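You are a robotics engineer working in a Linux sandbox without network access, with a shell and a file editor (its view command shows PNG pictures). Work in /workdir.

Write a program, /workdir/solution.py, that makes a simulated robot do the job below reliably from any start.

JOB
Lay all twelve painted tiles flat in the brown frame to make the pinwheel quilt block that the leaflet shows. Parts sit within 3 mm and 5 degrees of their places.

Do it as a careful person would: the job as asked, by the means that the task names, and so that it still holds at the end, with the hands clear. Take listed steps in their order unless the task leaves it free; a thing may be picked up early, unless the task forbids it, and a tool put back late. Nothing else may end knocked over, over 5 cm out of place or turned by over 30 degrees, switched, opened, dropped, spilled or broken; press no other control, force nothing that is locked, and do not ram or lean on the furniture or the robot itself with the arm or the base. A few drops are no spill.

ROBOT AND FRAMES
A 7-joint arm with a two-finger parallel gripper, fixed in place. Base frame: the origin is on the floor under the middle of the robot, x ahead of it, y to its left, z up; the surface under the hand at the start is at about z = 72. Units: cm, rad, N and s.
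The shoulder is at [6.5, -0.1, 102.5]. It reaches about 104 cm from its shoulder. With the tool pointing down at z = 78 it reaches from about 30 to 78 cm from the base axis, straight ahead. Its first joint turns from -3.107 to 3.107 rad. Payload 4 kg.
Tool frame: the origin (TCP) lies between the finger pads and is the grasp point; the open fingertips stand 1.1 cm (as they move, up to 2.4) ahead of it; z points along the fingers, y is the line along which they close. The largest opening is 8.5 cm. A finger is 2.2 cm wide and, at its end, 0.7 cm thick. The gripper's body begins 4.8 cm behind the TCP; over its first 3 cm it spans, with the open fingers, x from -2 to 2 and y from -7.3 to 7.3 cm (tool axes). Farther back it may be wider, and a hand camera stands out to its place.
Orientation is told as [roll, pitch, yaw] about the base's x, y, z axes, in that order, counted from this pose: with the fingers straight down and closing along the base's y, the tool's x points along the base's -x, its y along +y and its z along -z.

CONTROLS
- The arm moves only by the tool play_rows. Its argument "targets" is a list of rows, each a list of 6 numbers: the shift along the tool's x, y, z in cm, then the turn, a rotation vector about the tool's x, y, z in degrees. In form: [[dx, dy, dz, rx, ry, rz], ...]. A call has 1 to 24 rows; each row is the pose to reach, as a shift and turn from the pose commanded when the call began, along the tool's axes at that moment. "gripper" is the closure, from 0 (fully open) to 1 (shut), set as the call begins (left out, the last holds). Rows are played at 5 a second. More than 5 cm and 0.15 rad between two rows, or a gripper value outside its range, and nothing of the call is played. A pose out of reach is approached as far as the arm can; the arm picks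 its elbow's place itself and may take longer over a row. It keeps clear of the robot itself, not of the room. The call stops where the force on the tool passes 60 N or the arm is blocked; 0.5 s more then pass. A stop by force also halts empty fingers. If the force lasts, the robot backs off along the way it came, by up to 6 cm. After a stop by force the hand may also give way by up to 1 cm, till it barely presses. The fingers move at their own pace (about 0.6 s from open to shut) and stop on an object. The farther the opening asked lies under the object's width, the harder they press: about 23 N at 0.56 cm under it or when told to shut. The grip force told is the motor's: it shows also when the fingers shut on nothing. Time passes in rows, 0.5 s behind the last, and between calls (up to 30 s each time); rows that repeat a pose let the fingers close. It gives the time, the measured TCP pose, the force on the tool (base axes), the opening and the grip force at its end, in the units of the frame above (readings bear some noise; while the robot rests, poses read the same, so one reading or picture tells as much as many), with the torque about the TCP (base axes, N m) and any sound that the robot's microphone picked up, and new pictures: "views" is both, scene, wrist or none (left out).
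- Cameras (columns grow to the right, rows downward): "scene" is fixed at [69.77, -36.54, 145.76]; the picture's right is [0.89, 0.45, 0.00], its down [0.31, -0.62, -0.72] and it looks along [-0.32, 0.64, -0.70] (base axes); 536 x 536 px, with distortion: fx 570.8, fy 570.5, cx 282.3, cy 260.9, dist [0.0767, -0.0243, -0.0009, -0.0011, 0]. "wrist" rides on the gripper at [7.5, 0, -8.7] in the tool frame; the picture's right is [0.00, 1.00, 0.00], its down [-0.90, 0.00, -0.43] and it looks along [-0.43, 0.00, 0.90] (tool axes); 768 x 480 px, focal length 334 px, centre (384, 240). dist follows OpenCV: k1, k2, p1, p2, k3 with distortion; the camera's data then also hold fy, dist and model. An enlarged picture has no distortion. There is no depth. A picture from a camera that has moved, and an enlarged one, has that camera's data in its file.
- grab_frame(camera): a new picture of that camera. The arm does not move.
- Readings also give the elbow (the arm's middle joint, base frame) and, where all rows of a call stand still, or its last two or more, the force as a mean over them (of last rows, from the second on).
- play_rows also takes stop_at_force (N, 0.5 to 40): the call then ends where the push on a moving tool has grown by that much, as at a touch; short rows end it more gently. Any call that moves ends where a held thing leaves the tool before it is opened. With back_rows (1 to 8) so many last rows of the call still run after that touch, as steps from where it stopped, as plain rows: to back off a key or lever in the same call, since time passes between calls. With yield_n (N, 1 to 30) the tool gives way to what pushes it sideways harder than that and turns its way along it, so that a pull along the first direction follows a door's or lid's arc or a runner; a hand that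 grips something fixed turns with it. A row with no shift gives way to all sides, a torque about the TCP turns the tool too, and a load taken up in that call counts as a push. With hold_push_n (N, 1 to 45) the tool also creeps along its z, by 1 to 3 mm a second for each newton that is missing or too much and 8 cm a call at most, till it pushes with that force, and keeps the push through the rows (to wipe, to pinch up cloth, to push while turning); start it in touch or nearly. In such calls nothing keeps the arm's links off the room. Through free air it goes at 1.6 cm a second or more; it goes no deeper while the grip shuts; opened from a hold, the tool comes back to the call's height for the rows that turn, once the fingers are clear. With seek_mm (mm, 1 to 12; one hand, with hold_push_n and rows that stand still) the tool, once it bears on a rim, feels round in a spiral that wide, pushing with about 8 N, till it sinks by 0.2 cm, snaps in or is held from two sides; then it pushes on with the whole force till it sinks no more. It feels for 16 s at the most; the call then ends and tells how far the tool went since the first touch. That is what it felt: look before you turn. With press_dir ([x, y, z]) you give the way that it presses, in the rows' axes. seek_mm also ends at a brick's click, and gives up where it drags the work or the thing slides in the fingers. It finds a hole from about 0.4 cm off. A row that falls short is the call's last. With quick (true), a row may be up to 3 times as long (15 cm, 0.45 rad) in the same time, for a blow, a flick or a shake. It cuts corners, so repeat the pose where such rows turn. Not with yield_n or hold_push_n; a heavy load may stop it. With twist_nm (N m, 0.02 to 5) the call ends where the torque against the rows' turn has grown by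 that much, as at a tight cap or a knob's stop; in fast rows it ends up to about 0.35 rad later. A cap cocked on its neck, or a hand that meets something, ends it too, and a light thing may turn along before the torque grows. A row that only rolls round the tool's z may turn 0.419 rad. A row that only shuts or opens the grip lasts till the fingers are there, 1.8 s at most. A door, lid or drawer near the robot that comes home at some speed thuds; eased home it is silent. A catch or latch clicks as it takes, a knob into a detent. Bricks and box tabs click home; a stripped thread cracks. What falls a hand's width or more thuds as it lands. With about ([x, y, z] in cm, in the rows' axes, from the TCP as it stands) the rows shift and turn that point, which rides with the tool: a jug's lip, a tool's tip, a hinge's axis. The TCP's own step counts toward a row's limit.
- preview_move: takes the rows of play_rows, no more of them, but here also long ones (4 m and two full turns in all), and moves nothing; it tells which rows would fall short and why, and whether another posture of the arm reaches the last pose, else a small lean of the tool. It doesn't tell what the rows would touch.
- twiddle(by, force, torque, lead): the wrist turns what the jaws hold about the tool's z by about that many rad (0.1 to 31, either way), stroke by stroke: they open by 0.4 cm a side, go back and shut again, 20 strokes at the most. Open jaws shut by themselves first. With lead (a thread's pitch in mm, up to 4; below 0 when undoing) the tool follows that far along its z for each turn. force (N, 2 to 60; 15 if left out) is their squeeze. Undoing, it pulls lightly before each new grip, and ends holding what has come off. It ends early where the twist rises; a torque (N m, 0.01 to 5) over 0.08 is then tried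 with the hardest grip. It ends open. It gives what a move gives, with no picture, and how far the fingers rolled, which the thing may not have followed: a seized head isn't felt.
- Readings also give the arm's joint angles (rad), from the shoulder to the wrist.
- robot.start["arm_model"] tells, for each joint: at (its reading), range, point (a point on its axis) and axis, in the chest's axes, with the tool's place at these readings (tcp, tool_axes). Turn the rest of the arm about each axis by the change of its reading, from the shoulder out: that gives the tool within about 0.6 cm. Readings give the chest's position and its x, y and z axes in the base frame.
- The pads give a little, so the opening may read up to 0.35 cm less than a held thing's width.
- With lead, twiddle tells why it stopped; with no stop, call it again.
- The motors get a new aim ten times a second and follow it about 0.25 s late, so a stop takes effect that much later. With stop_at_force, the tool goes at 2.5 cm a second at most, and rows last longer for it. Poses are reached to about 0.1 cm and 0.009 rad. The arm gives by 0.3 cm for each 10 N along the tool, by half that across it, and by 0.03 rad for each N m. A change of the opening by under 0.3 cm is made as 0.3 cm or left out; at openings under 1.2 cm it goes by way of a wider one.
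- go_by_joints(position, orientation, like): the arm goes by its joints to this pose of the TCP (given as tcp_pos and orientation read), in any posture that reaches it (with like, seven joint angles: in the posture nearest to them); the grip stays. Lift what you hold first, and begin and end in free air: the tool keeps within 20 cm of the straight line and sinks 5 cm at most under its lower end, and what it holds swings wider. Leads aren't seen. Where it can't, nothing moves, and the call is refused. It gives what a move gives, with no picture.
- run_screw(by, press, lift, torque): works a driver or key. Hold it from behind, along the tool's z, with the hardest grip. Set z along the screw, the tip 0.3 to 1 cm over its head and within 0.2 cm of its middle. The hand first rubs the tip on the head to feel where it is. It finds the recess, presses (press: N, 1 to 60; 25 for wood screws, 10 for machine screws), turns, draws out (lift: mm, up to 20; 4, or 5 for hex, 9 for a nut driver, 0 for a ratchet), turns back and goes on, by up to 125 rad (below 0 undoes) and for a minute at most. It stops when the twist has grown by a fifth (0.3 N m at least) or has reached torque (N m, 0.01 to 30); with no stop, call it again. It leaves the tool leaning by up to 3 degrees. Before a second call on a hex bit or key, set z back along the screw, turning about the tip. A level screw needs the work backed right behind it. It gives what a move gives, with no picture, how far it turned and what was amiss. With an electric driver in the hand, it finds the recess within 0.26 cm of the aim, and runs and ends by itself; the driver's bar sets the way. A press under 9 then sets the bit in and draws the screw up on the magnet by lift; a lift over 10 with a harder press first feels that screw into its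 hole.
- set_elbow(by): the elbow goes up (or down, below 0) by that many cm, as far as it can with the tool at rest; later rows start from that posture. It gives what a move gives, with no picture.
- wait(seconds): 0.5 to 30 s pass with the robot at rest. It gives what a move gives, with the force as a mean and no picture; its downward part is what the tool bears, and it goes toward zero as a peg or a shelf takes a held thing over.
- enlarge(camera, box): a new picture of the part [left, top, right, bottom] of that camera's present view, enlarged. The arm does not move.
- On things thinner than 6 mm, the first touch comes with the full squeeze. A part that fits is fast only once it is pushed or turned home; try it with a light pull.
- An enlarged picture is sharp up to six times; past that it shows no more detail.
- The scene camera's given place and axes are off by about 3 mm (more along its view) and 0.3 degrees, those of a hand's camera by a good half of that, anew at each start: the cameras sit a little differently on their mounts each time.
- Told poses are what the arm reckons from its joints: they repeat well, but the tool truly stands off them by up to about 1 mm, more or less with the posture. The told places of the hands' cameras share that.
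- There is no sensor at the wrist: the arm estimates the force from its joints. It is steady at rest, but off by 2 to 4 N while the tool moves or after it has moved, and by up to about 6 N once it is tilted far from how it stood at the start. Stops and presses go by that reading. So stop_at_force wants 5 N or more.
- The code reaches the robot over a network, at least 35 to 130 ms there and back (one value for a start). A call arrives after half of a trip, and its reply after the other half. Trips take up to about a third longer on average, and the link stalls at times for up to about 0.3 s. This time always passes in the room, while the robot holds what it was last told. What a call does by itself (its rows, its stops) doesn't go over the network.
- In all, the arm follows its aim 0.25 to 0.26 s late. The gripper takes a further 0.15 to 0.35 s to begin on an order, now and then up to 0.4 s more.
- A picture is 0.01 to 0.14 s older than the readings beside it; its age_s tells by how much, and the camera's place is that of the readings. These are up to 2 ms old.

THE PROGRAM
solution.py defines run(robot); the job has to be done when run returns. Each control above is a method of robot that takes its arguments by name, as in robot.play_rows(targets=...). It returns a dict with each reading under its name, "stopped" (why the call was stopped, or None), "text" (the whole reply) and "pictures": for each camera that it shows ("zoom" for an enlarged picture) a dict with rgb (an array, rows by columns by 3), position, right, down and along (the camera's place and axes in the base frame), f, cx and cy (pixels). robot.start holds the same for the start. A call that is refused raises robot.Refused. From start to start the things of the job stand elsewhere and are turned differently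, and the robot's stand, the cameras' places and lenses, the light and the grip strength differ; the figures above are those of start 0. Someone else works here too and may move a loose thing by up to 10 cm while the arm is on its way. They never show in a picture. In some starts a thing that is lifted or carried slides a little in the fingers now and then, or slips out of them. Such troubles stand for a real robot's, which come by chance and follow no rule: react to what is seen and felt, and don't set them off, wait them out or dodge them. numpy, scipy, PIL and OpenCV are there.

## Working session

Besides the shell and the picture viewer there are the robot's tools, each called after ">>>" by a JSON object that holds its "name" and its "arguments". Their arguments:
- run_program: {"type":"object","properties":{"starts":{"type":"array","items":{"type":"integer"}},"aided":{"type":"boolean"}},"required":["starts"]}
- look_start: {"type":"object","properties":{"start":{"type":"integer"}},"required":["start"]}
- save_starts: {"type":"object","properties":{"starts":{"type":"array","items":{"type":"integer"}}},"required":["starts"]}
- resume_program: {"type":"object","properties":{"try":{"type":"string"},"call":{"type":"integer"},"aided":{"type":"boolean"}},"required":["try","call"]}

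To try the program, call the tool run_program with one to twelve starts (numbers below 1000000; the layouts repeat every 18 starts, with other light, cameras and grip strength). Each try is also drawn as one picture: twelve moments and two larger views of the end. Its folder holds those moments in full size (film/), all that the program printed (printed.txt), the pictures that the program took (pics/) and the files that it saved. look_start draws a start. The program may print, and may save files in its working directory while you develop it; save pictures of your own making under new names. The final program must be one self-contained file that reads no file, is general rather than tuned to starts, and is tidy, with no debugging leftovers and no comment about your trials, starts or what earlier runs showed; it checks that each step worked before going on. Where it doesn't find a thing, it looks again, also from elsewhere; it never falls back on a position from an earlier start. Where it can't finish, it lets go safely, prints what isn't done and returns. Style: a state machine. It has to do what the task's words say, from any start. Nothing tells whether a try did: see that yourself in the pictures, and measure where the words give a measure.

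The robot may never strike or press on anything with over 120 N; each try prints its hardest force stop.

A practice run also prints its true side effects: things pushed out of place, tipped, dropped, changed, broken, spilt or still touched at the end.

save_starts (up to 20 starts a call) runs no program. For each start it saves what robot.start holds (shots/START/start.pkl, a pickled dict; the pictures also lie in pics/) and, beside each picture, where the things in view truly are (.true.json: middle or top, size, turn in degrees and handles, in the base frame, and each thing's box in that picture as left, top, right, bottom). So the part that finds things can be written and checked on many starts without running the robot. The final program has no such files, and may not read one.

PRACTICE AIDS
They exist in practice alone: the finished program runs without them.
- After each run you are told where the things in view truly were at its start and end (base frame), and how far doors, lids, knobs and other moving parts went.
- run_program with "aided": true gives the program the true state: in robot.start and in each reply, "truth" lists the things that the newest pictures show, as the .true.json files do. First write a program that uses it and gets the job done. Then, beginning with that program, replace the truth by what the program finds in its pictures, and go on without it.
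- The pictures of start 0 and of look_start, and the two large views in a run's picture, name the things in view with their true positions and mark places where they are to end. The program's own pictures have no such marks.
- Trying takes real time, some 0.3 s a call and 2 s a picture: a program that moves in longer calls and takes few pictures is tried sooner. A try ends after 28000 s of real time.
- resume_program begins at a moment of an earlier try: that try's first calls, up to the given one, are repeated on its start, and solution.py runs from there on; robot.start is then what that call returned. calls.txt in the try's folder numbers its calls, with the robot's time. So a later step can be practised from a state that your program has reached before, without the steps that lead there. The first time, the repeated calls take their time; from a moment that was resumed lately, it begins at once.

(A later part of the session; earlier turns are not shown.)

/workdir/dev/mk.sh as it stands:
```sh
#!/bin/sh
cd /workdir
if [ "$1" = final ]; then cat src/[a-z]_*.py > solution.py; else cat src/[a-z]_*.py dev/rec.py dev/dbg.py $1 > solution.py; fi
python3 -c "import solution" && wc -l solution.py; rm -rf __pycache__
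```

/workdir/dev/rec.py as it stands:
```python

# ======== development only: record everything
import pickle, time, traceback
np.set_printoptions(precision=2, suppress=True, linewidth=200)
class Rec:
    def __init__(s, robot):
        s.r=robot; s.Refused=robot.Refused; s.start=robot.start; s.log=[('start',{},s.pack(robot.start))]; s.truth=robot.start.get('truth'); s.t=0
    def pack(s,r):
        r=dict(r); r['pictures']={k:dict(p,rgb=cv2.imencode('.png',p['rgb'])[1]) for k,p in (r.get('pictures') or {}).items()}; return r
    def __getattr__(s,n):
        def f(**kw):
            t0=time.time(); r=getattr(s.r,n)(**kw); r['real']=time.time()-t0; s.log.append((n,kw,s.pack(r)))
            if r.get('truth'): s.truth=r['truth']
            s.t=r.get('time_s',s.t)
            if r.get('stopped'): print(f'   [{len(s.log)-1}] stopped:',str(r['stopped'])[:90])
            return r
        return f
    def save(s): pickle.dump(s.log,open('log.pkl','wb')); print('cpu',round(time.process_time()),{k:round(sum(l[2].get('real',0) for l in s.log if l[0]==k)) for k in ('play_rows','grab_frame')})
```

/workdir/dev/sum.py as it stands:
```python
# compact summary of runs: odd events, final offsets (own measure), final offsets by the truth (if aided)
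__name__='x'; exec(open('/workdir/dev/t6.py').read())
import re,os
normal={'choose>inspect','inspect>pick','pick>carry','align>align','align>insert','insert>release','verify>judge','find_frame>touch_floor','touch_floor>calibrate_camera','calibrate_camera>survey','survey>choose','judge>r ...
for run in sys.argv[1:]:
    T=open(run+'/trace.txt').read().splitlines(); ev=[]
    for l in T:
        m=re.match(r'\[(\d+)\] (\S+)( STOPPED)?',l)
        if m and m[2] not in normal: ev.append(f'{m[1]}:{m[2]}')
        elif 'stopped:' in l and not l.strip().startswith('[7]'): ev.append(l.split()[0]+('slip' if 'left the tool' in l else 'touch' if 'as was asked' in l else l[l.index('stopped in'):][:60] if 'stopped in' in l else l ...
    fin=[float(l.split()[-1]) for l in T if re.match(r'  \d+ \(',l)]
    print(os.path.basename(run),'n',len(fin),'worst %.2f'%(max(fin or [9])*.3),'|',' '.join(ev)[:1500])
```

```bash
cd /workdir && python3 dev/sum.py runs/028_* ; ls runs/028_start12 | head -20
```

```text
028_start12 n 12 worst 0.13 | 0:DROP1 63:recover>verify 79:carry>set_aside 79:set_aside>verify 90:inspect>choose [108]slip 105:pick 109:recover>choose 0:DROP2 147:recover>verify 155:judge>nudge 155:nudge>verify 166:judge>nudge 166:nudge>verify 177:judge>nudge 177:nudge>verify 188:judge>nudge 188:nudge>verify 199:judge>nudge 199:nudge>verify 0:DROP3 221:recover>verify 229:inspect>shove 233:shove>verify 243:inspect>shove 247:shove>verify 0:DROP7 360:recover>verify 368:choose>topple 368:topple>verify 477:judge>nudge 477:nudge>verify 0:DROP11 499:recover>verify 515:carry>set_aside 515:set_aside>verify
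028_start13 n 12 worst 0.11 | 0:DROP0 40:recover>verify 56:carry>set_aside [60]touch 56:set_aside>verify 0:DROP1 101:recover>verify 117:carry>set_aside 117:set_aside>verify 0:DROP2 162:recover>verify 196:choose>topple 196:topple>verify [225]touch 224:insert>align 0:DROP5 277:recover>verify 285:judge>nudge 285:nudge>verify 296:judge>nudge 296:nudge>verify 307:judge>nudge 307:nudge>verify 318:judge>nudge 318:nudge>verify 329:judge>nudge 329:nudge>verify 340:judge>nudge 340:nudge>verify 351:judge>nudge 351:nudge>verify 0:DROP7 396:recover>verify 412:carry>set_aside [416]touch 412:set_aside>verify 0:DROP10 503:recover>verify 519:carry>set_aside 519:set_aside>verify 561:carry>set_aside 561:set_aside>verify
028_start14 n 12 worst 0.19 | 0:DROP2 86:recover>verify 94:judge>nudge 94:nudge>verify 105:judge>press [106]touch 105:press>verify 112:judge>nudge 112:nudge>verify 123:judge>nudge 123:nudge>verify 134:judge>press [135]touch 134:press>verify 141:judge>nudge 141:nudge>verify 160:carry>set_aside 160:set_aside>verify 171:inspect>choose 0:DROP3 212:recover>verify 228:carry>set_aside 228:set_aside>verify 0:DROP4 273:recover>verify 289:carry>set_aside 289:set_aside>verify 0:DROP7 380:recover>verify 388:inspect>shove 392:shove>verify 402:judge>nudge 402:nudge>verify 413:judge>nudge 413:nudge>verify 424:judge>nudge 424:nudge>verify 435:judge>nudge 435:nudge>verify 0:DROP8 457:recover>verify 473:carry>set_aside 473:set_aside>verify 0:DROP10 541:recover>verify 557:carry>set_aside 557:set_aside>verify
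028_start15 n 12 worst 0.12 | 0:DROP3 109:recover>verify 125:carry>set_aside 125:set_aside>verify 0:DROP7 239:recover>verify 255:carry>set_aside 255:set_aside>verify 0:DROP8 300:recover>verify 316:carry>set_aside 316:set_aside>verify 0:DROP9 361:recover>verify 377:carry>set_aside 377:set_aside>verify 0:DROP10 422:recover>verify 438:carry>set_aside 438:set_aside>verify
028_start16 n 12 worst 0.15 | 0:DROP2 86:recover>verify 94:judge>nudge 94:nudge>verify 128:judge>press 128:press>verify 0:DROP4 146:recover>verify 154:inspect>shove 158:shove>verify 176:carry>set_aside 176:set_aside>verify 233:inspect>choose 0:DROP6 255:recover>verify 263:judge>nudge 263:nudge>verify 274:judge>press [275]touch 274:press>verify 281:judge>nudge 281:nudge>verify 0:DROP7 303:recover>verify 319:carry>set_aside 319:set_aside>verify
028_start17 n 12 worst 0.12 | 145:inspect>choose 0:DROP5 167:recover>verify 185:carry>set_aside 185:set_aside>verify 0:DROP6 230:recover>verify 238:judge>nudge 238:nudge>verify 249:judge>nudge 249:nudge>verify 260:judge>nudge 260:nudge>verify 280:align>set_aside 281:set_aside>verify 0:DROP8 326:recover>verify 342:carry>set_aside 342:set_aside>verify 0:DROP10 410:recover>verify 426:carry>set_aside 426:set_aside>verify 0:DROP11 473:recover>verify 489:carry>set_aside 489:set_aside>verify
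calls.txt
film
film.png
log.pkl
pics
printed.txt
snaps.pkl
solution.py
trace.txt
```

View /workdir/runs/028_start15/film.png

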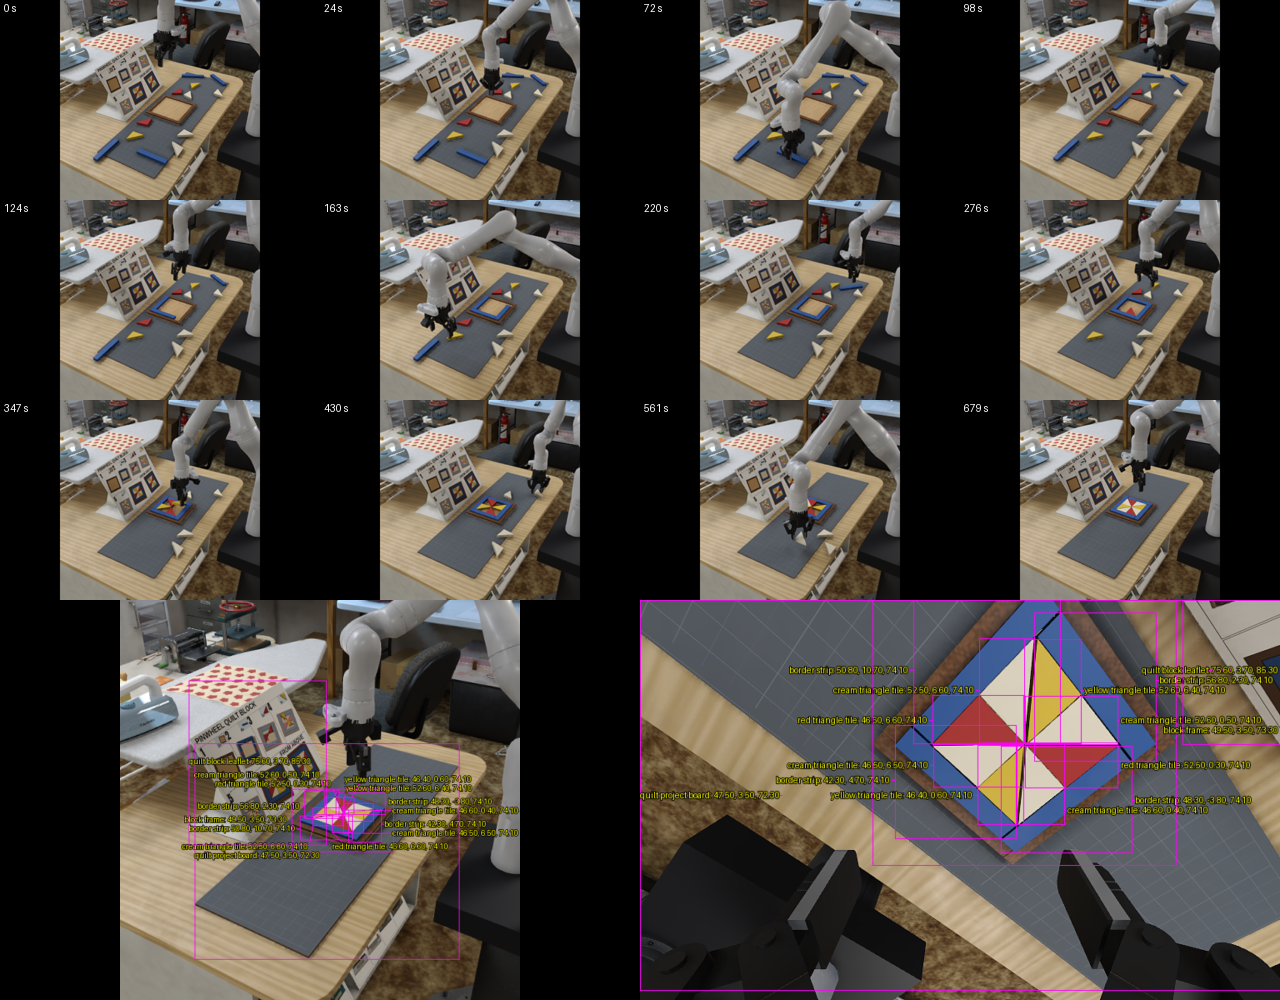

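```bash
cd /workdir && rm -rf src_v6 && cp -r src src_v6 && dev/mk.sh final && cp solution.py dev/final_v6.py && md5sum solution.py && grep -n -i "truth\|open(\|print(\|pickle\|trial\|debug" solution.py; ls runs | sed 's/.*_start//' | sort -n | uniq | tr '\n' ' '
```

```text
1647 solution.py
dcabd9c5774150383dd8c47235365e04  solution.py
137:    def footprint(self):
853:        return [tile for tile in self.loose if gap_between(tile.footprint(), self.frame.footprint()) < -0.3]
1233:        room = np.min([gap_between(outline, thing.footprint())
1516:            shape = Tile(tile.colour, spot).footprint()
1517:            if all(gap_between(shape, other.footprint()) > 0.4 for other in table.loose):
1643:        print("Not done: " + ", ".join(undone) if undone else "All twelve tiles lie in their places.")
0 1 2 3 4 5 6 7 8 9 10 11 12 13 14 15 16 17 36 37 
```

>>> {"name": "run_program", "arguments": {"starts": [38,39,40,41,42,43,44,45,46]}}

```text
start 38: the program ran to its end; ended at 754 s after 451 calls; force stops 0; side effects: none; picture: runs/029_start38/film.png
truly, at the start (base frame, cm): border strip middle [12.2, 59.9, 73.3], turned 46.0 degrees; red triangle tile middle [31.5, 53.1, 73.3], turned 91.0 degrees; cream triangle tile middle [48.8, 25.1, 73.3], turned 127.0 degrees; border strip middle [67.2, 13.9, 73.3], turned 56.0 degrees; yellow triangle tile middle [62.1, 23.3, 73.3], turned 50.0 degrees; cream triangle tile middle [8.9, 46.0, 73.6], turned 17.0 degrees; border strip middle [65.1, 0.1, 73.2], turned 72.0 degrees; red triangle tile middle [56.0, 30.4, 73.3], turned 150.0 degrees; cream triangle tile middle [29.7, 24.3, 73.4], turned -35.0 degrees; border strip middle [6.3, 67.9, 73.2], turned 137.0 degrees; yellow triangle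 tile middle [15.0, 53.2, 73.3], turned 130.0 degrees; cream triangle tile middle [44.8, 6.4, 73.0], turned 161.0 degrees; quilt project board middle [38.2, 36.1, 72.3], turned -45.0 degrees; block frame middle [39.6, 37.5, 73.3], turned -45.0 degrees
truly, at the end (base frame, cm): border strip middle [32.9, 33.6, 74.1], turned 135.0 degrees; red triangle tile middle [34.7, 37.9, 74.1], turned -135.0 degrees; cream triangle tile middle [48.8, 24.4, 73.3], turned 132.0 degrees; border strip middle [45.0, 41.9, 74.1], turned 134.0 degrees; yellow triangle tile middle [46.9, 31.5, 73.3], turned 89.0 degrees; cream triangle tile middle [8.9, 46.0, 73.6], turned 16.0 degrees; border strip middle [34.8, 43.8, 74.1], turned 44.0 degrees; red triangle tile middle [43.2, 37.6, 74.1], turned 44.0 degrees; cream triangle tile middle [29.6, 24.3, 73.4], turned -35.0 degrees; border strip middle [43.2, 31.7, 74.1], turned 44.0 degrees; yellow triangle tile middle [39.1, 42.1, 74.1], turned 134.0 degrees; cream triangle tile middle [44.7, 6.4, 72.9], turned 161.0 degrees; quilt block leaflet middle [56.5, 55.5, 85.3], turned -47.0 degrees; block frame middle [39.0, 37.8, 73.3], turned -46.0 degrees; quilt project board middle [38.2, 36.1, 72.3], turned -45.0 degrees
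Not done: blue tile 1 is out of place, blue tile 2 is out of place, blue tile 3 is out of place, blue tile 4 is out of place, red tile 5 is out of place, red tile 6 is out of place, yellow tile 7 is out of place, yellow tile 8 is not laid, cream tile 9 is not laid, cream tile 10 is not laid, cream tile 11 is not laid, cream tile 12 is not laid

start 39: the program ran to its end; ended at 538 s after 386 calls; force stops 0; side effects: none; picture: runs/029_start39/film.png
truly, at the start (base frame, cm): border strip middle [22.8, 56.4, 73.3], turned 46.0 degrees; red triangle tile middle [43.4, 50.1, 73.3], turned -35.0 degrees; cream triangle tile middle [55.6, 15.4, 73.3], turned 155.0 degrees; border strip middle [73.3, 7.3, 73.3], turned 43.0 degrees; yellow triangle tile middle [72.7, 19.8, 73.3], turned 50.0 degrees; cream triangle tile middle [25.4, 48.5, 73.3], turned -98.0 degrees; border strip middle [81.6, 3.3, 73.3], turned -179.0 degrees; red triangle tile middle [81.6, 23.8, 72.8], turned 12.0 degrees; cream triangle tile middle [28.7, 29.4, 73.1], turned 132.0 degrees; border strip middle [20.8, 67.3, 73.3], turned -89.0 degrees; yellow triangle tile middle [38.1, 59.5, 73.3], turned -75.0 degrees; cream triangle tile middle [64.7, 8.4, 73.3], turned -105.0 degrees; quilt project board middle [48.8, 32.5, 72.3], turned -45.0 degrees; block frame middle [50.2, 33.9, 73.3], turned -45.0 degrees
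truly, at the end (base frame, cm): border strip middle [46.0, 39.9, 74.1], turned 45.0 degrees; red triangle tile middle [45.9, 34.1, 74.1], turned -135.0 degrees; cream triangle tile middle [45.9, 34.0, 74.1], turned 45.0 degrees; border strip middle [56.2, 38.2, 74.1], turned -45.0 degrees; yellow triangle tile middle [50.0, 29.7, 74.1], turned -44.0 degrees; cream triangle tile middle [54.5, 34.0, 74.1], turned -135.0 degrees; border strip middle [54.5, 27.9, 74.1], turned -135.0 degrees; red triangle tile middle [54.5, 33.8, 74.1], turned 45.0 degrees; cream triangle tile middle [50.3, 29.6, 74.1], turned 135.0 degrees; border strip middle [44.2, 29.7, 74.1], turned 135.0 degrees; yellow triangle tile middle [50.3, 38.2, 74.1], turned 135.0 degrees; cream triangle tile middle [50.1, 38.2, 74.1], turned -46.0 degrees; block frame middle [50.2, 33.9, 73.3], turned -45.0 degrees; quilt project board middle [48.8, 32.5, 72.3], turned -45.0 degrees; quilt block leaflet middle [70.1, 52.7, 85.3], turned -50.0 degrees
All twelve tiles lie in their places.

start 40: the program ran to its end; ended at 572 s after 393 calls; force stops 0; side effects: none; picture: runs/029_start40/film.png
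truly, at the start (base frame, cm): border strip middle [15.8, 56.4, 73.3], turned 46.0 degrees; red triangle tile middle [30.4, 49.1, 73.3], turned 81.0 degrees; cream triangle tile middle [39.3, 14.3, 73.3], turned 91.0 degrees; border strip middle [66.3, 7.3, 73.3], turned 43.0 degrees; yellow triangle tile middle [65.3, 16.0, 73.3], turned -50.0 degrees; cream triangle tile middle [19.0, 46.4, 73.3], turned -125.0 degrees; border strip middle [71.1, 3.9, 73.3], turned 46.0 degrees; red triangle tile middle [74.8, 23.1, 72.9], turned 12.0 degrees; cream triangle tile middle [27.8, 21.8, 72.7], turned -177.0 degrees; border strip middle [14.3, 68.6, 73.2], turned 84.0 degrees; yellow triangle tile middle [30.0, 63.3, 73.3], turned -125.0 degrees; cream triangle tile middle [48.2, 8.2, 73.3], turned -88.0 degrees
truly, at the end (base frame, cm): border strip middle [49.1, 38.2, 74.1], turned -45.0 degrees; red triangle tile middle [39.0, 34.0, 74.1], turned -135.0 degrees; cream triangle tile middle [38.8, 33.9, 74.1], turned 45.0 degrees; border strip middle [38.9, 40.0, 74.1], turned 45.0 degrees; yellow triangle tile middle [43.3, 38.2, 74.1], turned 135.0 degrees; cream triangle tile middle [47.4, 34.0, 74.1], turned -135.0 degrees; border strip middle [47.4, 27.9, 74.1], turned 45.0 degrees; red triangle tile middle [47.5, 33.9, 74.1], turned 44.0 degrees; cream triangle tile middle [43.2, 29.8, 74.1], turned 135.0 degrees; border strip middle [37.1, 29.7, 74.1], turned -45.0 degrees; yellow triangle tile middle [43.0, 29.7, 74.1], turned -45.0 degrees; cream triangle tile middle [43.0, 38.3, 74.1], turned -45.0 degrees; block frame middle [43.1, 34.0, 73.3], turned -45.0 degrees; quilt project board middle [41.7, 32.5, 72.3], turned -45.0 degrees; quilt block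 leaflet middle [59.4, 56.2, 85.3], turned -47.0 degrees
All twelve tiles lie in their places.

start 41: the program ran to its end; ended at 449 s after 316 calls; force stops 0; side effects: none; picture: runs/029_start41/film.png
truly, at the start (base frame, cm): border strip middle [22.8, 63.4, 73.3], turned 46.0 degrees; red triangle tile middle [43.4, 57.2, 73.3], turned -35.0 degrees; cream triangle tile middle [42.4, 25.9, 73.3], turned 112.0 degrees; border strip middle [73.3, 14.4, 73.3], turned 43.0 degrees; yellow triangle tile middle [72.7, 26.8, 73.3], turned 50.0 degrees; cream triangle tile middle [18.2, 49.0, 73.3], turned 75.0 degrees; border strip middle [76.6, 3.7, 73.2], turned 9.0 degrees; red triangle tile middle [61.6, 30.0, 73.3], turned 142.0 degrees; cream triangle tile middle [31.1, 46.9, 73.3], turned 52.0 degrees; border strip middle [20.1, 72.4, 73.3], turned -123.0 degrees; yellow triangle tile middle [33.3, 63.4, 73.3], turned 145.0 degrees; cream triangle tile middle [51.8, 17.7, 73.3], turned 46.0 degrees
truly, at the end (base frame, cm): border strip middle [56.2, 45.3, 74.1], turned -45.0 degrees; red triangle tile middle [46.0, 41.2, 74.1], turned -135.0 degrees; cream triangle tile middle [50.2, 45.4, 74.1], turned -44.0 degrees; border strip middle [46.0, 47.1, 74.1], turned 45.0 degrees; yellow triangle tile middle [50.1, 36.8, 74.1], turned -45.0 degrees; cream triangle tile middle [50.2, 36.8, 74.1], turned 135.0 degrees; border strip middle [54.4, 35.0, 74.1], turned 45.0 degrees; red triangle tile middle [54.5, 40.9, 74.1], turned 45.0 degrees; cream triangle tile middle [45.9, 41.0, 74.1], turned 45.0 degrees; border strip middle [44.2, 36.8, 74.1], turned 135.0 degrees; yellow triangle tile middle [50.3, 45.3, 74.1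], turned 135.0 degrees; cream triangle tile middle [54.5, 41.1, 74.1], turned -135.0 degrees; block frame middle [50.2, 41.0, 73.3], turned -45.0 degrees; quilt project board middle [48.8, 39.6, 72.3], turned -45.0 degrees; quilt block leaflet middle [63.8, 63.3, 85.3], turned -42.0 degrees
All twelve tiles lie in their places.

start 42: the program ran to its end; ended at 453 s after 327 calls; force stops 0; side effects: none; picture: runs/029_start42/film.png
truly, at the start (base frame, cm): border strip middle [37.4, 38.2, 73.3], turned -86.0 degrees; red triangle tile middle [58.4, 18.7, 73.3], turned 12.0 degrees; cream triangle tile middle [36.8, -18.7, 73.3], turned -69.0 degrees; border strip middle [47.0, -36.7, 73.3], turned -2.0 degrees; yellow triangle tile middle [55.4, -27.5, 73.3], turned 5.0 degrees; cream triangle tile middle [31.3, 27.0, 73.1], turned 90.0 degrees; border strip middle [48.9, -46.3, 73.1], turned -3.0 degrees; red triangle tile middle [53.5, -17.6, 73.3], turned -180.0 degrees; cream triangle tile middle [33.6, -0.1, 73.5], turned -78.0 degrees; border strip middle [46.9, 24.9, 73.3], turned 95.0 degrees; yellow triangle tile middle [56.5, 31.6, 73.3], turned 160.0 degrees; cream triangle tile middle [41.6, -29.8, 73.3], turned -150.0 degrees; quilt project board middle [47.5, -1.5, 72.3], turned -90.0 degrees; block frame middle [49.5, -1.5, 73.3], turned -90.0 degrees
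truly, at the end (base frame, cm): border strip middle [42.2, -0.3, 74.1], turned 90.0 degrees; red triangle tile middle [52.4, -4.6, 74.1], turned 0.0 degrees; cream triangle tile middle [52.6, -4.5, 74.1], turned 180.0 degrees; border strip middle [56.8, -2.8, 74.1], turned -90.0 degrees; yellow triangle tile middle [52.6, 1.5, 74.1], turned 90.0 degrees; cream triangle tile middle [46.4, 1.5, 74.1], turned 0.0 degrees; border strip middle [48.2, -8.8, 74.1], turned 180.0 degrees; red triangle tile middle [46.6, 1.6, 74.1], turned -180.0 degrees; cream triangle tile middle [46.5, -4.6, 74.1], turned 90.0 degrees; border strip middle [50.8, 5.7, 74.1], turned 180.0 degrees; yellow triangle tile middle [46.4, -4.5, 74.1], turned -90.0 degrees; cream triangle tile middle [52.5, 1.6, 74.1], turned -90.0 degrees; block frame middle [49.5, -1.5, 73.3], turned -90.0 degrees; quilt project board middle [47.5, -1.5, 72.3], turned -90.0 degrees; quilt block leaflet middle [76.0, -3.9, 85.3], turned -89.0 degrees
All twelve tiles lie in their places.

start 43: the program ran to its end; ended at 565 s after 397 calls; force stops 0; side effects: none; picture: runs/029_start43/film.png
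truly, at the start (base frame, cm): border strip middle [19.3, 59.9, 73.3], turned 46.0 degrees; red triangle tile middle [40.1, 56.0, 73.3], turned -77.0 degrees; cream triangle tile middle [52.5, 7.3, 73.3], turned -170.0 degrees; border strip middle [73.6, 12.5, 73.3], turned -133.0 degrees; yellow triangle tile middle [72.2, 22.3, 73.3], turned -127.0 degrees; cream triangle tile middle [22.4, 49.5, 73.3], turned 30.0 degrees; border strip middle [70.6, -0.3, 73.3], turned 26.0 degrees; red triangle tile middle [64.9, 31.5, 73.3], turned -34.0 degrees; cream triangle tile middle [42.6, 19.5, 73.3], turned -102.0 degrees; border strip middle [13.0, 65.9, 73.3], turned -171.0 degrees; yellow triangle tile middle [35.2, 67.4, 73.3], turned -47.0 degrees; cream triangle tile middle [58.2, 16.8, 73.3], turned -101.0 degrees; quilt project board middle [45.3, 36.1, 72.3], turned -45.0 degrees; block frame middle [46.7, 37.5, 73.3], turned -45.0 degrees
truly, at the end (base frame, cm): border strip middle [42.6, 43.4, 74.1], turned 45.0 degrees; red triangle tile middle [42.5, 37.5, 74.1], turned -135.0 degrees; cream triangle tile middle [42.4, 37.5, 74.1], turned 45.0 degrees; border strip middle [50.8, 31.6, 74.1], turned -135.0 degrees; yellow triangle tile middle [46.7, 41.6, 74.1], turned 135.0 degrees; cream triangle tile middle [46.7, 41.7, 74.1], turned -45.0 degrees; border strip middle [40.7, 33.3, 74.1], turned -45.0 degrees; red triangle tile middle [50.8, 37.4, 74.1], turned 45.0 degrees; cream triangle tile middle [46.6, 33.3, 74.1], turned 135.0 degrees; border strip middle [52.6, 41.6, 74.1], turned 135.0 degrees; yellow triangle tile middle [46.6, 33.4, 74.1], turned -45.0 degrees; cream triangle tile middle [50.9, 37.5, 74.1], turned -134.0 degrees;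 block frame middle [46.7, 37.5, 73.3], turned -45.0 degrees; quilt project board middle [45.3, 36.1, 72.3], turned -45.0 degrees; quilt block leaflet middle [67.0, 53.2, 85.3], turned -46.0 degrees
All twelve tiles lie in their places.

start 44: the program ran to its end; ended at 472 s after 318 calls; force stops 0; side effects: none; picture: runs/029_start44/film.png
truly, at the start (base frame, cm): border strip middle [16.7, 56.6, 73.3], turned -135.0 degrees; red triangle tile middle [34.4, 67.5, 73.3], turned -156.0 degrees; cream triangle tile middle [51.7, 17.2, 73.3], turned -8.0 degrees; border strip middle [69.8, 10.8, 73.3], turned 43.0 degrees; yellow triangle tile middle [70.6, 25.4, 73.3], turned 65.0 degrees; cream triangle tile middle [17.5, 48.5, 73.3], turned 36.0 degrees; border strip middle [72.2, 4.9, 73.3], turned -119.0 degrees; red triangle tile middle [82.2, 13.0, 73.3], turned -68.0 degrees; cream triangle tile middle [32.8, 26.5, 73.2], turned 117.0 degrees; border strip middle [9.4, 64.2, 73.2], turned -23.0 degrees; yellow triangle tile middle [23.9, 69.3, 73.3], turned 49.0 degrees; cream triangle tile middle [58.6, 26.0, 73.3], turned -120.0 degrees; quilt project board middle [45.2, 36.1, 72.3], turned -45.0 degrees; block frame middle [46.7, 37.5, 73.3], turned -45.0 degrees
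truly, at the end (base frame, cm): border strip middle [52.7, 41.7, 74.1], turned 135.0 degrees; red triangle tile middle [51.0, 37.3, 74.1], turned 45.0 degrees; cream triangle tile middle [51.0, 37.6, 74.1], turned -134.0 degrees; border strip middle [40.6, 33.2, 74.1], turned -45.0 degrees; yellow triangle tile middle [46.5, 33.2, 74.1], turned -45.0 degrees; cream triangle tile middle [46.6, 41.8, 74.1], turned -45.0 degrees; border strip middle [42.4, 43.5, 74.1], turned 45.0 degrees; red triangle tile middle [42.4, 37.6, 74.1], turned -135.0 degrees; cream triangle tile middle [46.7, 33.2, 74.1], turned 135.0 degrees; border strip middle [50.9, 31.5, 74.1], turned 45.0 degrees; yellow triangle tile middle [46.8, 41.8, 74.1], turned 135.0 degrees; cream triangle tile middle [42.3, 37.4, 74.1], turned 45.0 degrees; block frame middle [46.7, 37.5, 73.3], turned -45.0 degrees; quilt project board middle [45.2, 36.1, 72.3], turned -45.0 degrees; quilt block leaflet middle [66.3, 56.8, 85.3], turned -50.0 degrees
All twelve tiles lie in their places.

start 45: the program ran to its end; ended at 467 s after 341 calls; force stops 0; side effects: none; picture: runs/029_start45/film.png
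truly, at the start (base frame, cm): border strip middle [17.2, 60.1, 73.3], turned -139.0 degrees; red triangle tile middle [42.7, 56.0, 73.3], turned 175.0 degrees; cream triangle tile middle [41.4, 18.1, 73.2], turned -90.0 degrees; border strip middle [69.8, 10.8, 73.3], turned 43.0 degrees; yellow triangle tile middle [69.7, 21.5, 73.3], turned 4.0 degrees; cream triangle tile middle [13.6, 44.4, 73.0], turned -149.0 degrees; border strip middle [75.7, 2.5, 73.2], turned 9.0 degrees; red triangle tile middle [64.4, 31.9, 73.3], turned 89.0 degrees; cream triangle tile middle [23.3, 39.4, 73.3], turned -142.0 degrees; border strip middle [20.4, 73.1, 73.3], turned -38.0 degrees; yellow triangle tile middle [27.1, 58.5, 73.3], turned 105.0 degrees; cream triangle tile middle [61.1, 11.9, 73.3], turned -105.0 degrees; block frame middle [46.7, 37.5, 73.3], turned -45.0 degrees; quilt project board middle [45.2, 36.1, 72.3], turned -45.0 degrees
truly, at the end (base frame, cm): border strip middle [52.7, 41.7, 74.1], turned 135.0 degrees; red triangle tile middle [51.0, 37.4, 74.1], turned 46.0 degrees; cream triangle tile middle [46.5, 33.2, 74.1], turned 135.0 degrees; border strip middle [42.4, 43.5, 74.1], turned 45.0 degrees; yellow triangle tile middle [46.7, 41.8, 74.1], turned 135.0 degrees; cream triangle tile middle [42.4, 37.5, 74.1], turned 45.0 degrees; border strip middle [40.6, 33.3, 74.1], turned -45.0 degrees; red triangle tile middle [42.4, 37.6, 74.1], turned -135.0 degrees; cream triangle tile middle [50.9, 37.5, 74.1], turned -135.0 degrees; border strip middle [50.9, 31.5, 74.1], turned 45.0 degrees; yellow triangle tile middle [46.5, 33.2, 74.1], turned -46.0 degrees; cream triangle tile middle [46.6, 41.8, 74.1], turned -45.0 degrees; block frame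 middle [46.7, 37.5, 73.3], turned -45.0 degrees; quilt project board middle [45.2, 36.1, 72.3], turned -45.0 degrees; quilt block leaflet middle [72.4, 50.6, 85.3], turned -42.0 degrees
All twelve tiles lie in their places.

start 46: the program ran to its end; ended at 459 s after 326 calls; force stops 0; side effects: none; picture: runs/029_start46/film.png
truly, at the start (base frame, cm): border strip middle [12.2, 67.0, 73.3], turned 46.0 degrees; red triangle tile middle [30.1, 66.1, 73.3], turned 131.0 degrees; cream triangle tile middle [33.7, 25.1, 73.1], turned -139.0 degrees; border strip middle [62.7, 17.9, 73.3], turned 43.0 degrees; yellow triangle tile middle [62.1, 30.4, 73.3], turned 50.0 degrees; cream triangle tile middle [15.4, 57.0, 73.3], turned -125.0 degrees; border strip middle [68.1, 9.6, 73.2], turned 74.0 degrees; red triangle tile middle [56.3, 36.8, 73.3], turned -15.0 degrees; cream triangle tile middle [22.0, 40.4, 73.3], turned -121.0 degrees; border strip middle [6.6, 69.9, 73.3], turned 58.0 degrees; yellow triangle tile middle [24.9, 74.7, 73.3], turned 157.0 degrees; cream triangle tile middle [52.3, 20.1, 73.3], turned -32.0 degrees; block frame middle [39.6, 44.6, 73.3], turned -45.0 degrees; quilt project board middle [38.2, 43.1, 72.3], turned -45.0 degrees; quilt block leaflet middle [55.4, 67.4, 85.3], turned -44.0 degrees
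truly, at the end (base frame, cm): border strip middle [45.6, 48.8, 74.1], turned 135.0 degrees; red triangle tile middle [43.9, 44.4, 74.1], turned 45.0 degrees; cream triangle tile middle [39.6, 40.3, 74.1], turned 135.0 degrees; border strip middle [35.3, 50.5, 74.1], turned 45.0 degrees; yellow triangle tile middle [39.7, 48.8, 74.1], turned 136.0 degrees; cream triangle tile middle [39.5, 48.9, 74.1], turned -45.0 degrees; border strip middle [43.8, 38.5, 74.1], turned 45.0 degrees; red triangle tile middle [35.3, 44.7, 74.1], turned -135.0 degrees; cream triangle tile middle [35.3, 44.5, 74.1], turned 46.0 degrees; border strip middle [33.6, 40.3, 74.1], turned 135.0 degrees; yellow triangle tile middle [39.4, 40.3, 74.1], turned -45.0 degrees; cream triangle tile middle [44.0, 44.6, 74.1], turned -134.0 degrees; block frame middle [39.6, 44.6, 73.3], turned -45.0 degrees; quilt project board middle [38.2, 43.1, 72.3], turned -45.0 degrees; quilt block leaflet middle [55.4, 67.4, 85.3], turned -44.0 degrees
All twelve tiles lie in their places.
```

View /workdir/runs/029_start38/film.png

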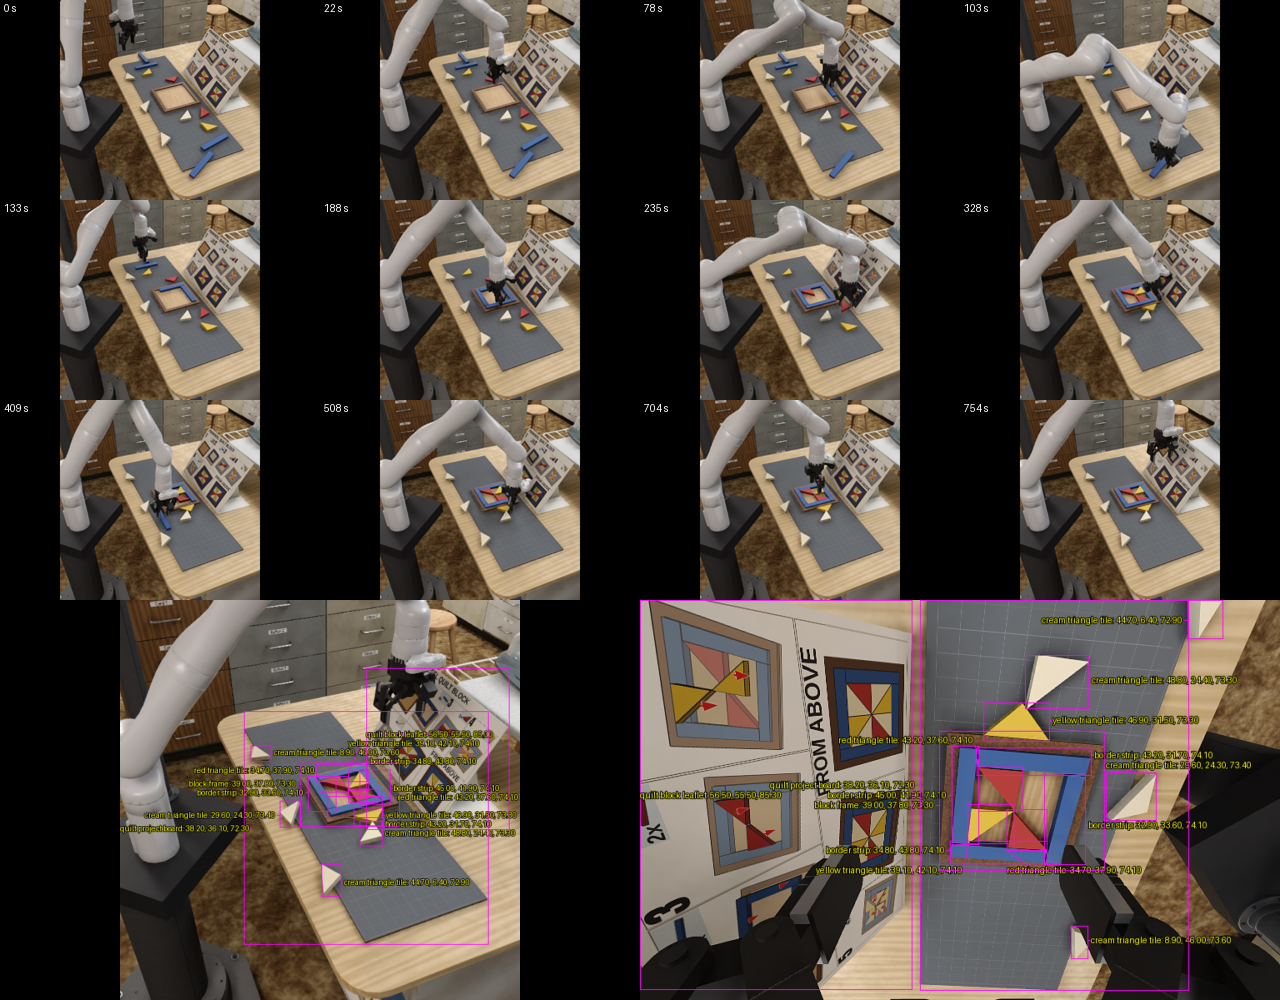

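```bash
cd /workdir; ls runs/029_start38; ls runs/029_start38/pics | wc -l; head -5 runs/029_start38/calls.txt | cut -c1-300; cat dev/rec.py; cat dev/dbg.py; cat dev/resume.py; cat dev/replay.py
```

```text
calls.txt
film
film.png
pics
printed.txt
solution.py
314
1 0.1 s grab_frame
2 10.6 s go_by_joints
3 11.6 s play_rows
4 11.7 s grab_frame
5 15.0 s play_rows

# ======== development only: record everything
import pickle, time, traceback
np.set_printoptions(precision=2, suppress=True, linewidth=200)
class Rec:
    def __init__(s, robot):
        s.r=robot; s.Refused=robot.Refused; s.start=robot.start; s.log=[('start',{},s.pack(robot.start))]; s.truth=robot.start.get('truth'); s.t=0
    def pack(s,r):
        r=dict(r); r['pictures']={k:dict(p,rgb=cv2.imencode('.png',p['rgb'])[1]) for k,p in (r.get('pictures') or {}).items()}; return r
    def __getattr__(s,n):
        def f(**kw):
            t0=time.time(); r=getattr(s.r,n)(**kw); r['real']=time.time()-t0; s.log.append((n,kw,s.pack(r)))
            if r.get('truth'): s.truth=r['truth']
            s.t=r.get('time_s',s.t)
            if r.get('stopped'): print(f'   [{len(s.log)-1}] stopped:',str(r['stopped'])[:90])
            return r
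        return f
    def save(s): pickle.dump(s.log,open('log.pkl','wb')); print('cpu',round(time.process_time()),{k:round(sum(l[2].get('real',0) for l in s.log if l[0]==k)) for k in ('play_rows','grab_frame')})
def _tt(t):
    y=np.radians(t['yaw']); c=np.array(t['centre'])+[0,0,.7]
    if 'strip' in t['name']: u=Tile('blue',Pose.level(c,y))
    elif 'tri' in t['name']: u=Tile(t['name'].split()[0],Pose.level(c+heading(y+np.radians(225))*TRIANGLE_HEIGHT/2,y+np.radians(135)))
    else: return None
    u.tilt=t['tilt']; return u
def _f(v,n=2): return '('+' '.join(f'{x:.{n}f}' for x in np.atleast_1d(v))+')'
def _err(job,tile):
    T=job.arm.robot.truth
    if not T: return ''
    us=[u for u in map(_tt,T) if u and u.colour==tile.colour]
    if not us: return 'no truth'
    u=min(us,key=lambda u:norm(u.pose.p-tile.pose.p))
    return f"err{_f(tile.pose.p-u.pose.p)} dyaw {np.degrees(wrap(tile.pose.yaw-u.pose.yaw,np.pi)):.1f} tilt {np.degrees(tile.pose.tilt):.0f}/{u.tilt}"
def _off(job,n,pose):
    o=(job.table.frame.pose@DESIGN[n].place).inverse()@pose
    return f"{_f(o.p)} {np.degrees(wrap(o.yaw,np.pi)):.1f}d t{np.degrees(o.tilt):.1f}"
def _gaps(job,n,tile):
    a=tile.top()[:,:2]; g=[float(gap_between(a,t.top()[:,:2])) for k,t in job.table.laid.items() if k!=n]+[float(gap_between(a,r.top()[:,:2])) for r in job.table.frame.rails() if tile.colour=='blue']
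    return _f([x for x in g if x<.6])
_Q=[]; _SNAPS=[]; RESUME=None
_ff=fit_from
def fit_from(*a,**k):
    q=_ff(*a,**k); _Q.append(q); return q
_fit=fit
def fit(b,*a,**k):
    q=_fit(b,*a,**k)
    if isinstance(b[0],Frame): _Q.append(q[0])
    return q
def _trace(name):
    f=getattr(Job,name)
    def g(j):
        _SNAPS.append((len(j.arm.robot.log)-1,name,_enc(j,set())))
        i=len(j.arm.robot.log); _Q.clear(); t0=time.process_time()
        try: nx=f(j)
        except Stopped: print(f'[{i}] {name} STOPPED',j.arm.pose.p,j.arm.opening,j.arm.squeeze); raise
        n=getattr(nx,'__name__',None); x=''
        if name=='calibrate_camera': x=f'{j.mount.p} {j.table.frame.pose.p} {np.degrees(j.table.frame.pose.yaw):.2f}'
        if name in('survey','recover'): x=' '.join(t.colour[0] for t in j.table.loose) if j.table else ''
        if name=='choose' and n=='inspect': x=f'slot {j.number} {j.tile.colour} {_f(j.tile.pose.p,1)} cost {j.grasp.cost:.2f}'
        if name=='inspect' and n=='pick':
            r=turn_vector((j.tile.pose.inverse()@j.grasp.tool).R@DOWN@turn(-UP*Pose(R=(j.tile.pose.inverse()@j.grasp.tool).R@DOWN).yaw))
            x=f'q{_Q[-1]:.2f} {_err(j,j.tile)} cost {j.grasp.cost:.2f} rp{_f(np.degrees(r[:2]),0)} swing {j.arm.swing(j.grasp.tool):.1f}'
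        if name=='pick': x=f'w {j.arm.opening} f {j.arm.squeeze}'
        if name in('align','insert') and j.held and j.number is not None:
            d=j.grasp.held.inverse()@j.held
            x=f'q{_f(_Q[-2:])} hold{_f(d.p)}{_f(np.degrees(turn_vector(d.R)),1)} at {_off(j,j.number,j.tile.pose)} gaps{_gaps(j,j.number,j.tile)}'
            if name=='insert': x+=f" q3 {[l for l in j.arm.robot.log if 'joint angles' in l[2]][-1][2]['joint angles'][2]:.1f} sw {j.arm.swing(j.arm.aim):.1f}"
        if name=='verify' and j.number in j.table.laid: x=f'q{_f(_Q)} {_off(j,j.number,j.table.laid[j.number].pose)} gaps{_gaps(j,j.number,j.table.laid[j.number])} {_err(j,j.table.laid[j.number])}'
        if name=='report':
            x='\n'+'\n'.join(f'  {k} {_off(j,k,t.pose)} {j.table.misplacement(k):.2f}' for k,t in (j.table.laid.items() if j.table else []))
        if name=='judge' and n in('nudge','press'): x=f'slot {j.number} {_off(j,j.number,j.tile.pose)} gain {j.push.gain if j.push else 0:.2f}'
        if name=='verify' and j.number not in j.table.laid: x=f'q{_f(_Q)} laid {list(j.table.laid)} strays {[(t.colour,_f(t.pose.p,1),round(np.degrees(t.pose.tilt))) for t in j.table.strays()]}'
        if name=='inspect' and n=='shove': x=f'room {j.grasp.room:.2f} cost {j.grasp.cost:.2f}'
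        if (name,n) not in(('carry','align'),('release','verify'),('judge','choose')): print(f'[{i}] {name}>{n} {x}')
        return nx
    g.__name__=name; setattr(Job,name,g)
for _n in 'find_frame touch_floor calibrate_camera survey choose inspect pick carry align insert release set_aside verify refind_frame recover report give_up nudge judge press shove topple make_room'.split():
    if hasattr(Job,_n): _trace(_n)
def run(robot):
    r=Rec(robot)
    import io,contextlib
    buf=io.StringIO()
    try:
        with contextlib.redirect_stdout(buf):
            if RESUME:
                j=_dec(RESUME[1],{},r)
                if RESUME[0] in globals(): globals()[RESUME[0]](j)
                else: j.find_frame=getattr(j,RESUME[0]); j.run()
            else: Job(r).run()
    except Exception: traceback.print_exc()
    pickle.dump(_SNAPS,open('snaps.pkl','wb'))
    open('trace.txt','w').write(buf.getvalue()); r.save(); print(*[l[:150] for l in buf.getvalue().splitlines() if l.startswith(('All','Not'))])
def _enc(o,memo):
    if isinstance(o,Pose): return {'_':'Pose','p':o.p.tolist(),'R':o.R.tolist()}
    if isinstance(o,np.ndarray): return {'_':'arr','v':o.tolist()}
    if isinstance(o,np.generic): return o.item()
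    if isinstance(o,Grasp): return {'_':'Grasp','v':[_enc(x,memo) for x in o]}
    if isinstance(o,Push): return {'_':'Push','v':[_enc(x,memo) for x in o]}
    if isinstance(o,Counter): return {'_':'Counter','v':list(o.items())}
    if isinstance(o,dict): return {'_':'dict','v':[(k,_enc(v,memo)) for k,v in o.items()]}
    if isinstance(o,set): return None
    if isinstance(o,(list,tuple)): return [_enc(x,memo) for x in o]
    if isinstance(o,(Prism,Table,Arm,Job)):
        if id(o) in memo: return {'_':'ref','id':id(o)}
        memo.add(id(o)); return {'_':'obj','c':type(o).__name__,'id':id(o),'v':{k:_enc(v,memo) for k,v in vars(o).items() if k not in('robot','find_frame')}}
    return o
class _Blank:
    def __init__(s): s.clearing=False; s.push=None
def _dec(o,memo,robot):
    if isinstance(o,list): return [_dec(x,memo,robot) for x in o]
    if not isinstance(o,dict): return o
    k=o['_']
    if k=='Pose': return Pose(o['p'],o['R'])
    if k=='arr': return np.array(o['v'])
    if k=='Grasp': return Grasp(*(_dec(o['v'],memo,robot)+[1])[:5])
    if k=='Push': return Push(*_dec(o['v'],memo,robot))
    if k=='Counter': return Counter({(tuple(a) if isinstance(a,list) else a):b for a,b in o['v']})
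    if k=='dict': return {a:_dec(b,memo,robot) for a,b in o['v']}
    if k=='ref': return memo[o['id']]
    x=memo[o['id']]=object.__new__(globals()[o['c']])
    for a,b in o['v'].items(): setattr(x,a,_dec(b,memo,robot))
    if o['c']=='Table': x.known_flat=set()
    if o['c']=='Arm': x.robot=robot
    if o['c']=='Job':
        for a,b in vars(_Blank()).items(): vars(x).setdefault(a,b)
        if x.grey[0]>0: x.grey=x.grey-np.log(255)
    return x
# python3 dev/resume.py RUN CALL [state or function] [extra.py]: build a solution.py that goes on from that call
import pickle,sys,os
S=[s for s in pickle.load(open(sys.argv[1]+'/snaps.pkl','rb')) if s[0]==int(sys.argv[2])]
assert S,'no snapshot'; S[0][2]['v'].pop('rng',0)
name=sys.argv[3] if len(sys.argv)>3 else S[0][1]
open('/workdir/dev/_resume.py','w').write((open(sys.argv[4]).read() if len(sys.argv)>4 else '')+f'\ninf=np.inf\nRESUME=({name!r},{S[0][2]!r})\n')
print(S[0][:2],'->',name); os.system('/workdir/dev/mk.sh dev/_resume.py')
# replay a recorded run against the present sources: python3 dev/replay.py RUN [last call]
__name__='x'; exec(open('/workdir/dev/t6.py').read()); exec(open('/workdir/dev/rec.py').read()); exec(open('/workdir/dev/dbg.py').read())
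class Done(BaseException): pass
class Replay:
    class Refused(Exception): pass
    def __init__(s,L,last=None):
        s.L=L; s.last=last or len(L)-1; s.start=unpack(L[0][2]); s.log=[L[0]]; s.truth=s.start.get('truth')
    def __getattr__(s,n):
        def f(**kw):
            i=len(s.log)
            if i>s.last: raise Done
            if s.L[i][0]!=n: print('DIVERGED',i,n,s.L[i][0]); raise Done
            s.log.append(s.L[i]); r=unpack(s.L[i][2]); s.truth=r.get('truth') or s.truth
            if 'tcp_pos' in r and n=='play_rows': s.sync=tool_of(r)
            return r
        return f
_play=Arm.play
def _p2(s,poses,**o):
    ok=True
    for first in range(0,len(poses),24):
        r=s.robot.play_rows(); s.read(r); s.aim=poses[min(first+23,len(poses)-1)]
        if r['stopped']: s.aim=s.pose; return False
        if norm(s.aim.p-s.pose.p)>.5: print('   (off by',s.aim.p-s.pose.p,')'); s.aim=s.pose
    return True
Arm.play=_p2
def replay(run,last=None):
    j=Job(Replay(load(run),last))
    try: j.run()
    except Done: pass
    return j
if sys.argv[0].endswith('replay.py'): replay(sys.argv[1],int(sys.argv[2]) if len(sys.argv)>2 else None)
```

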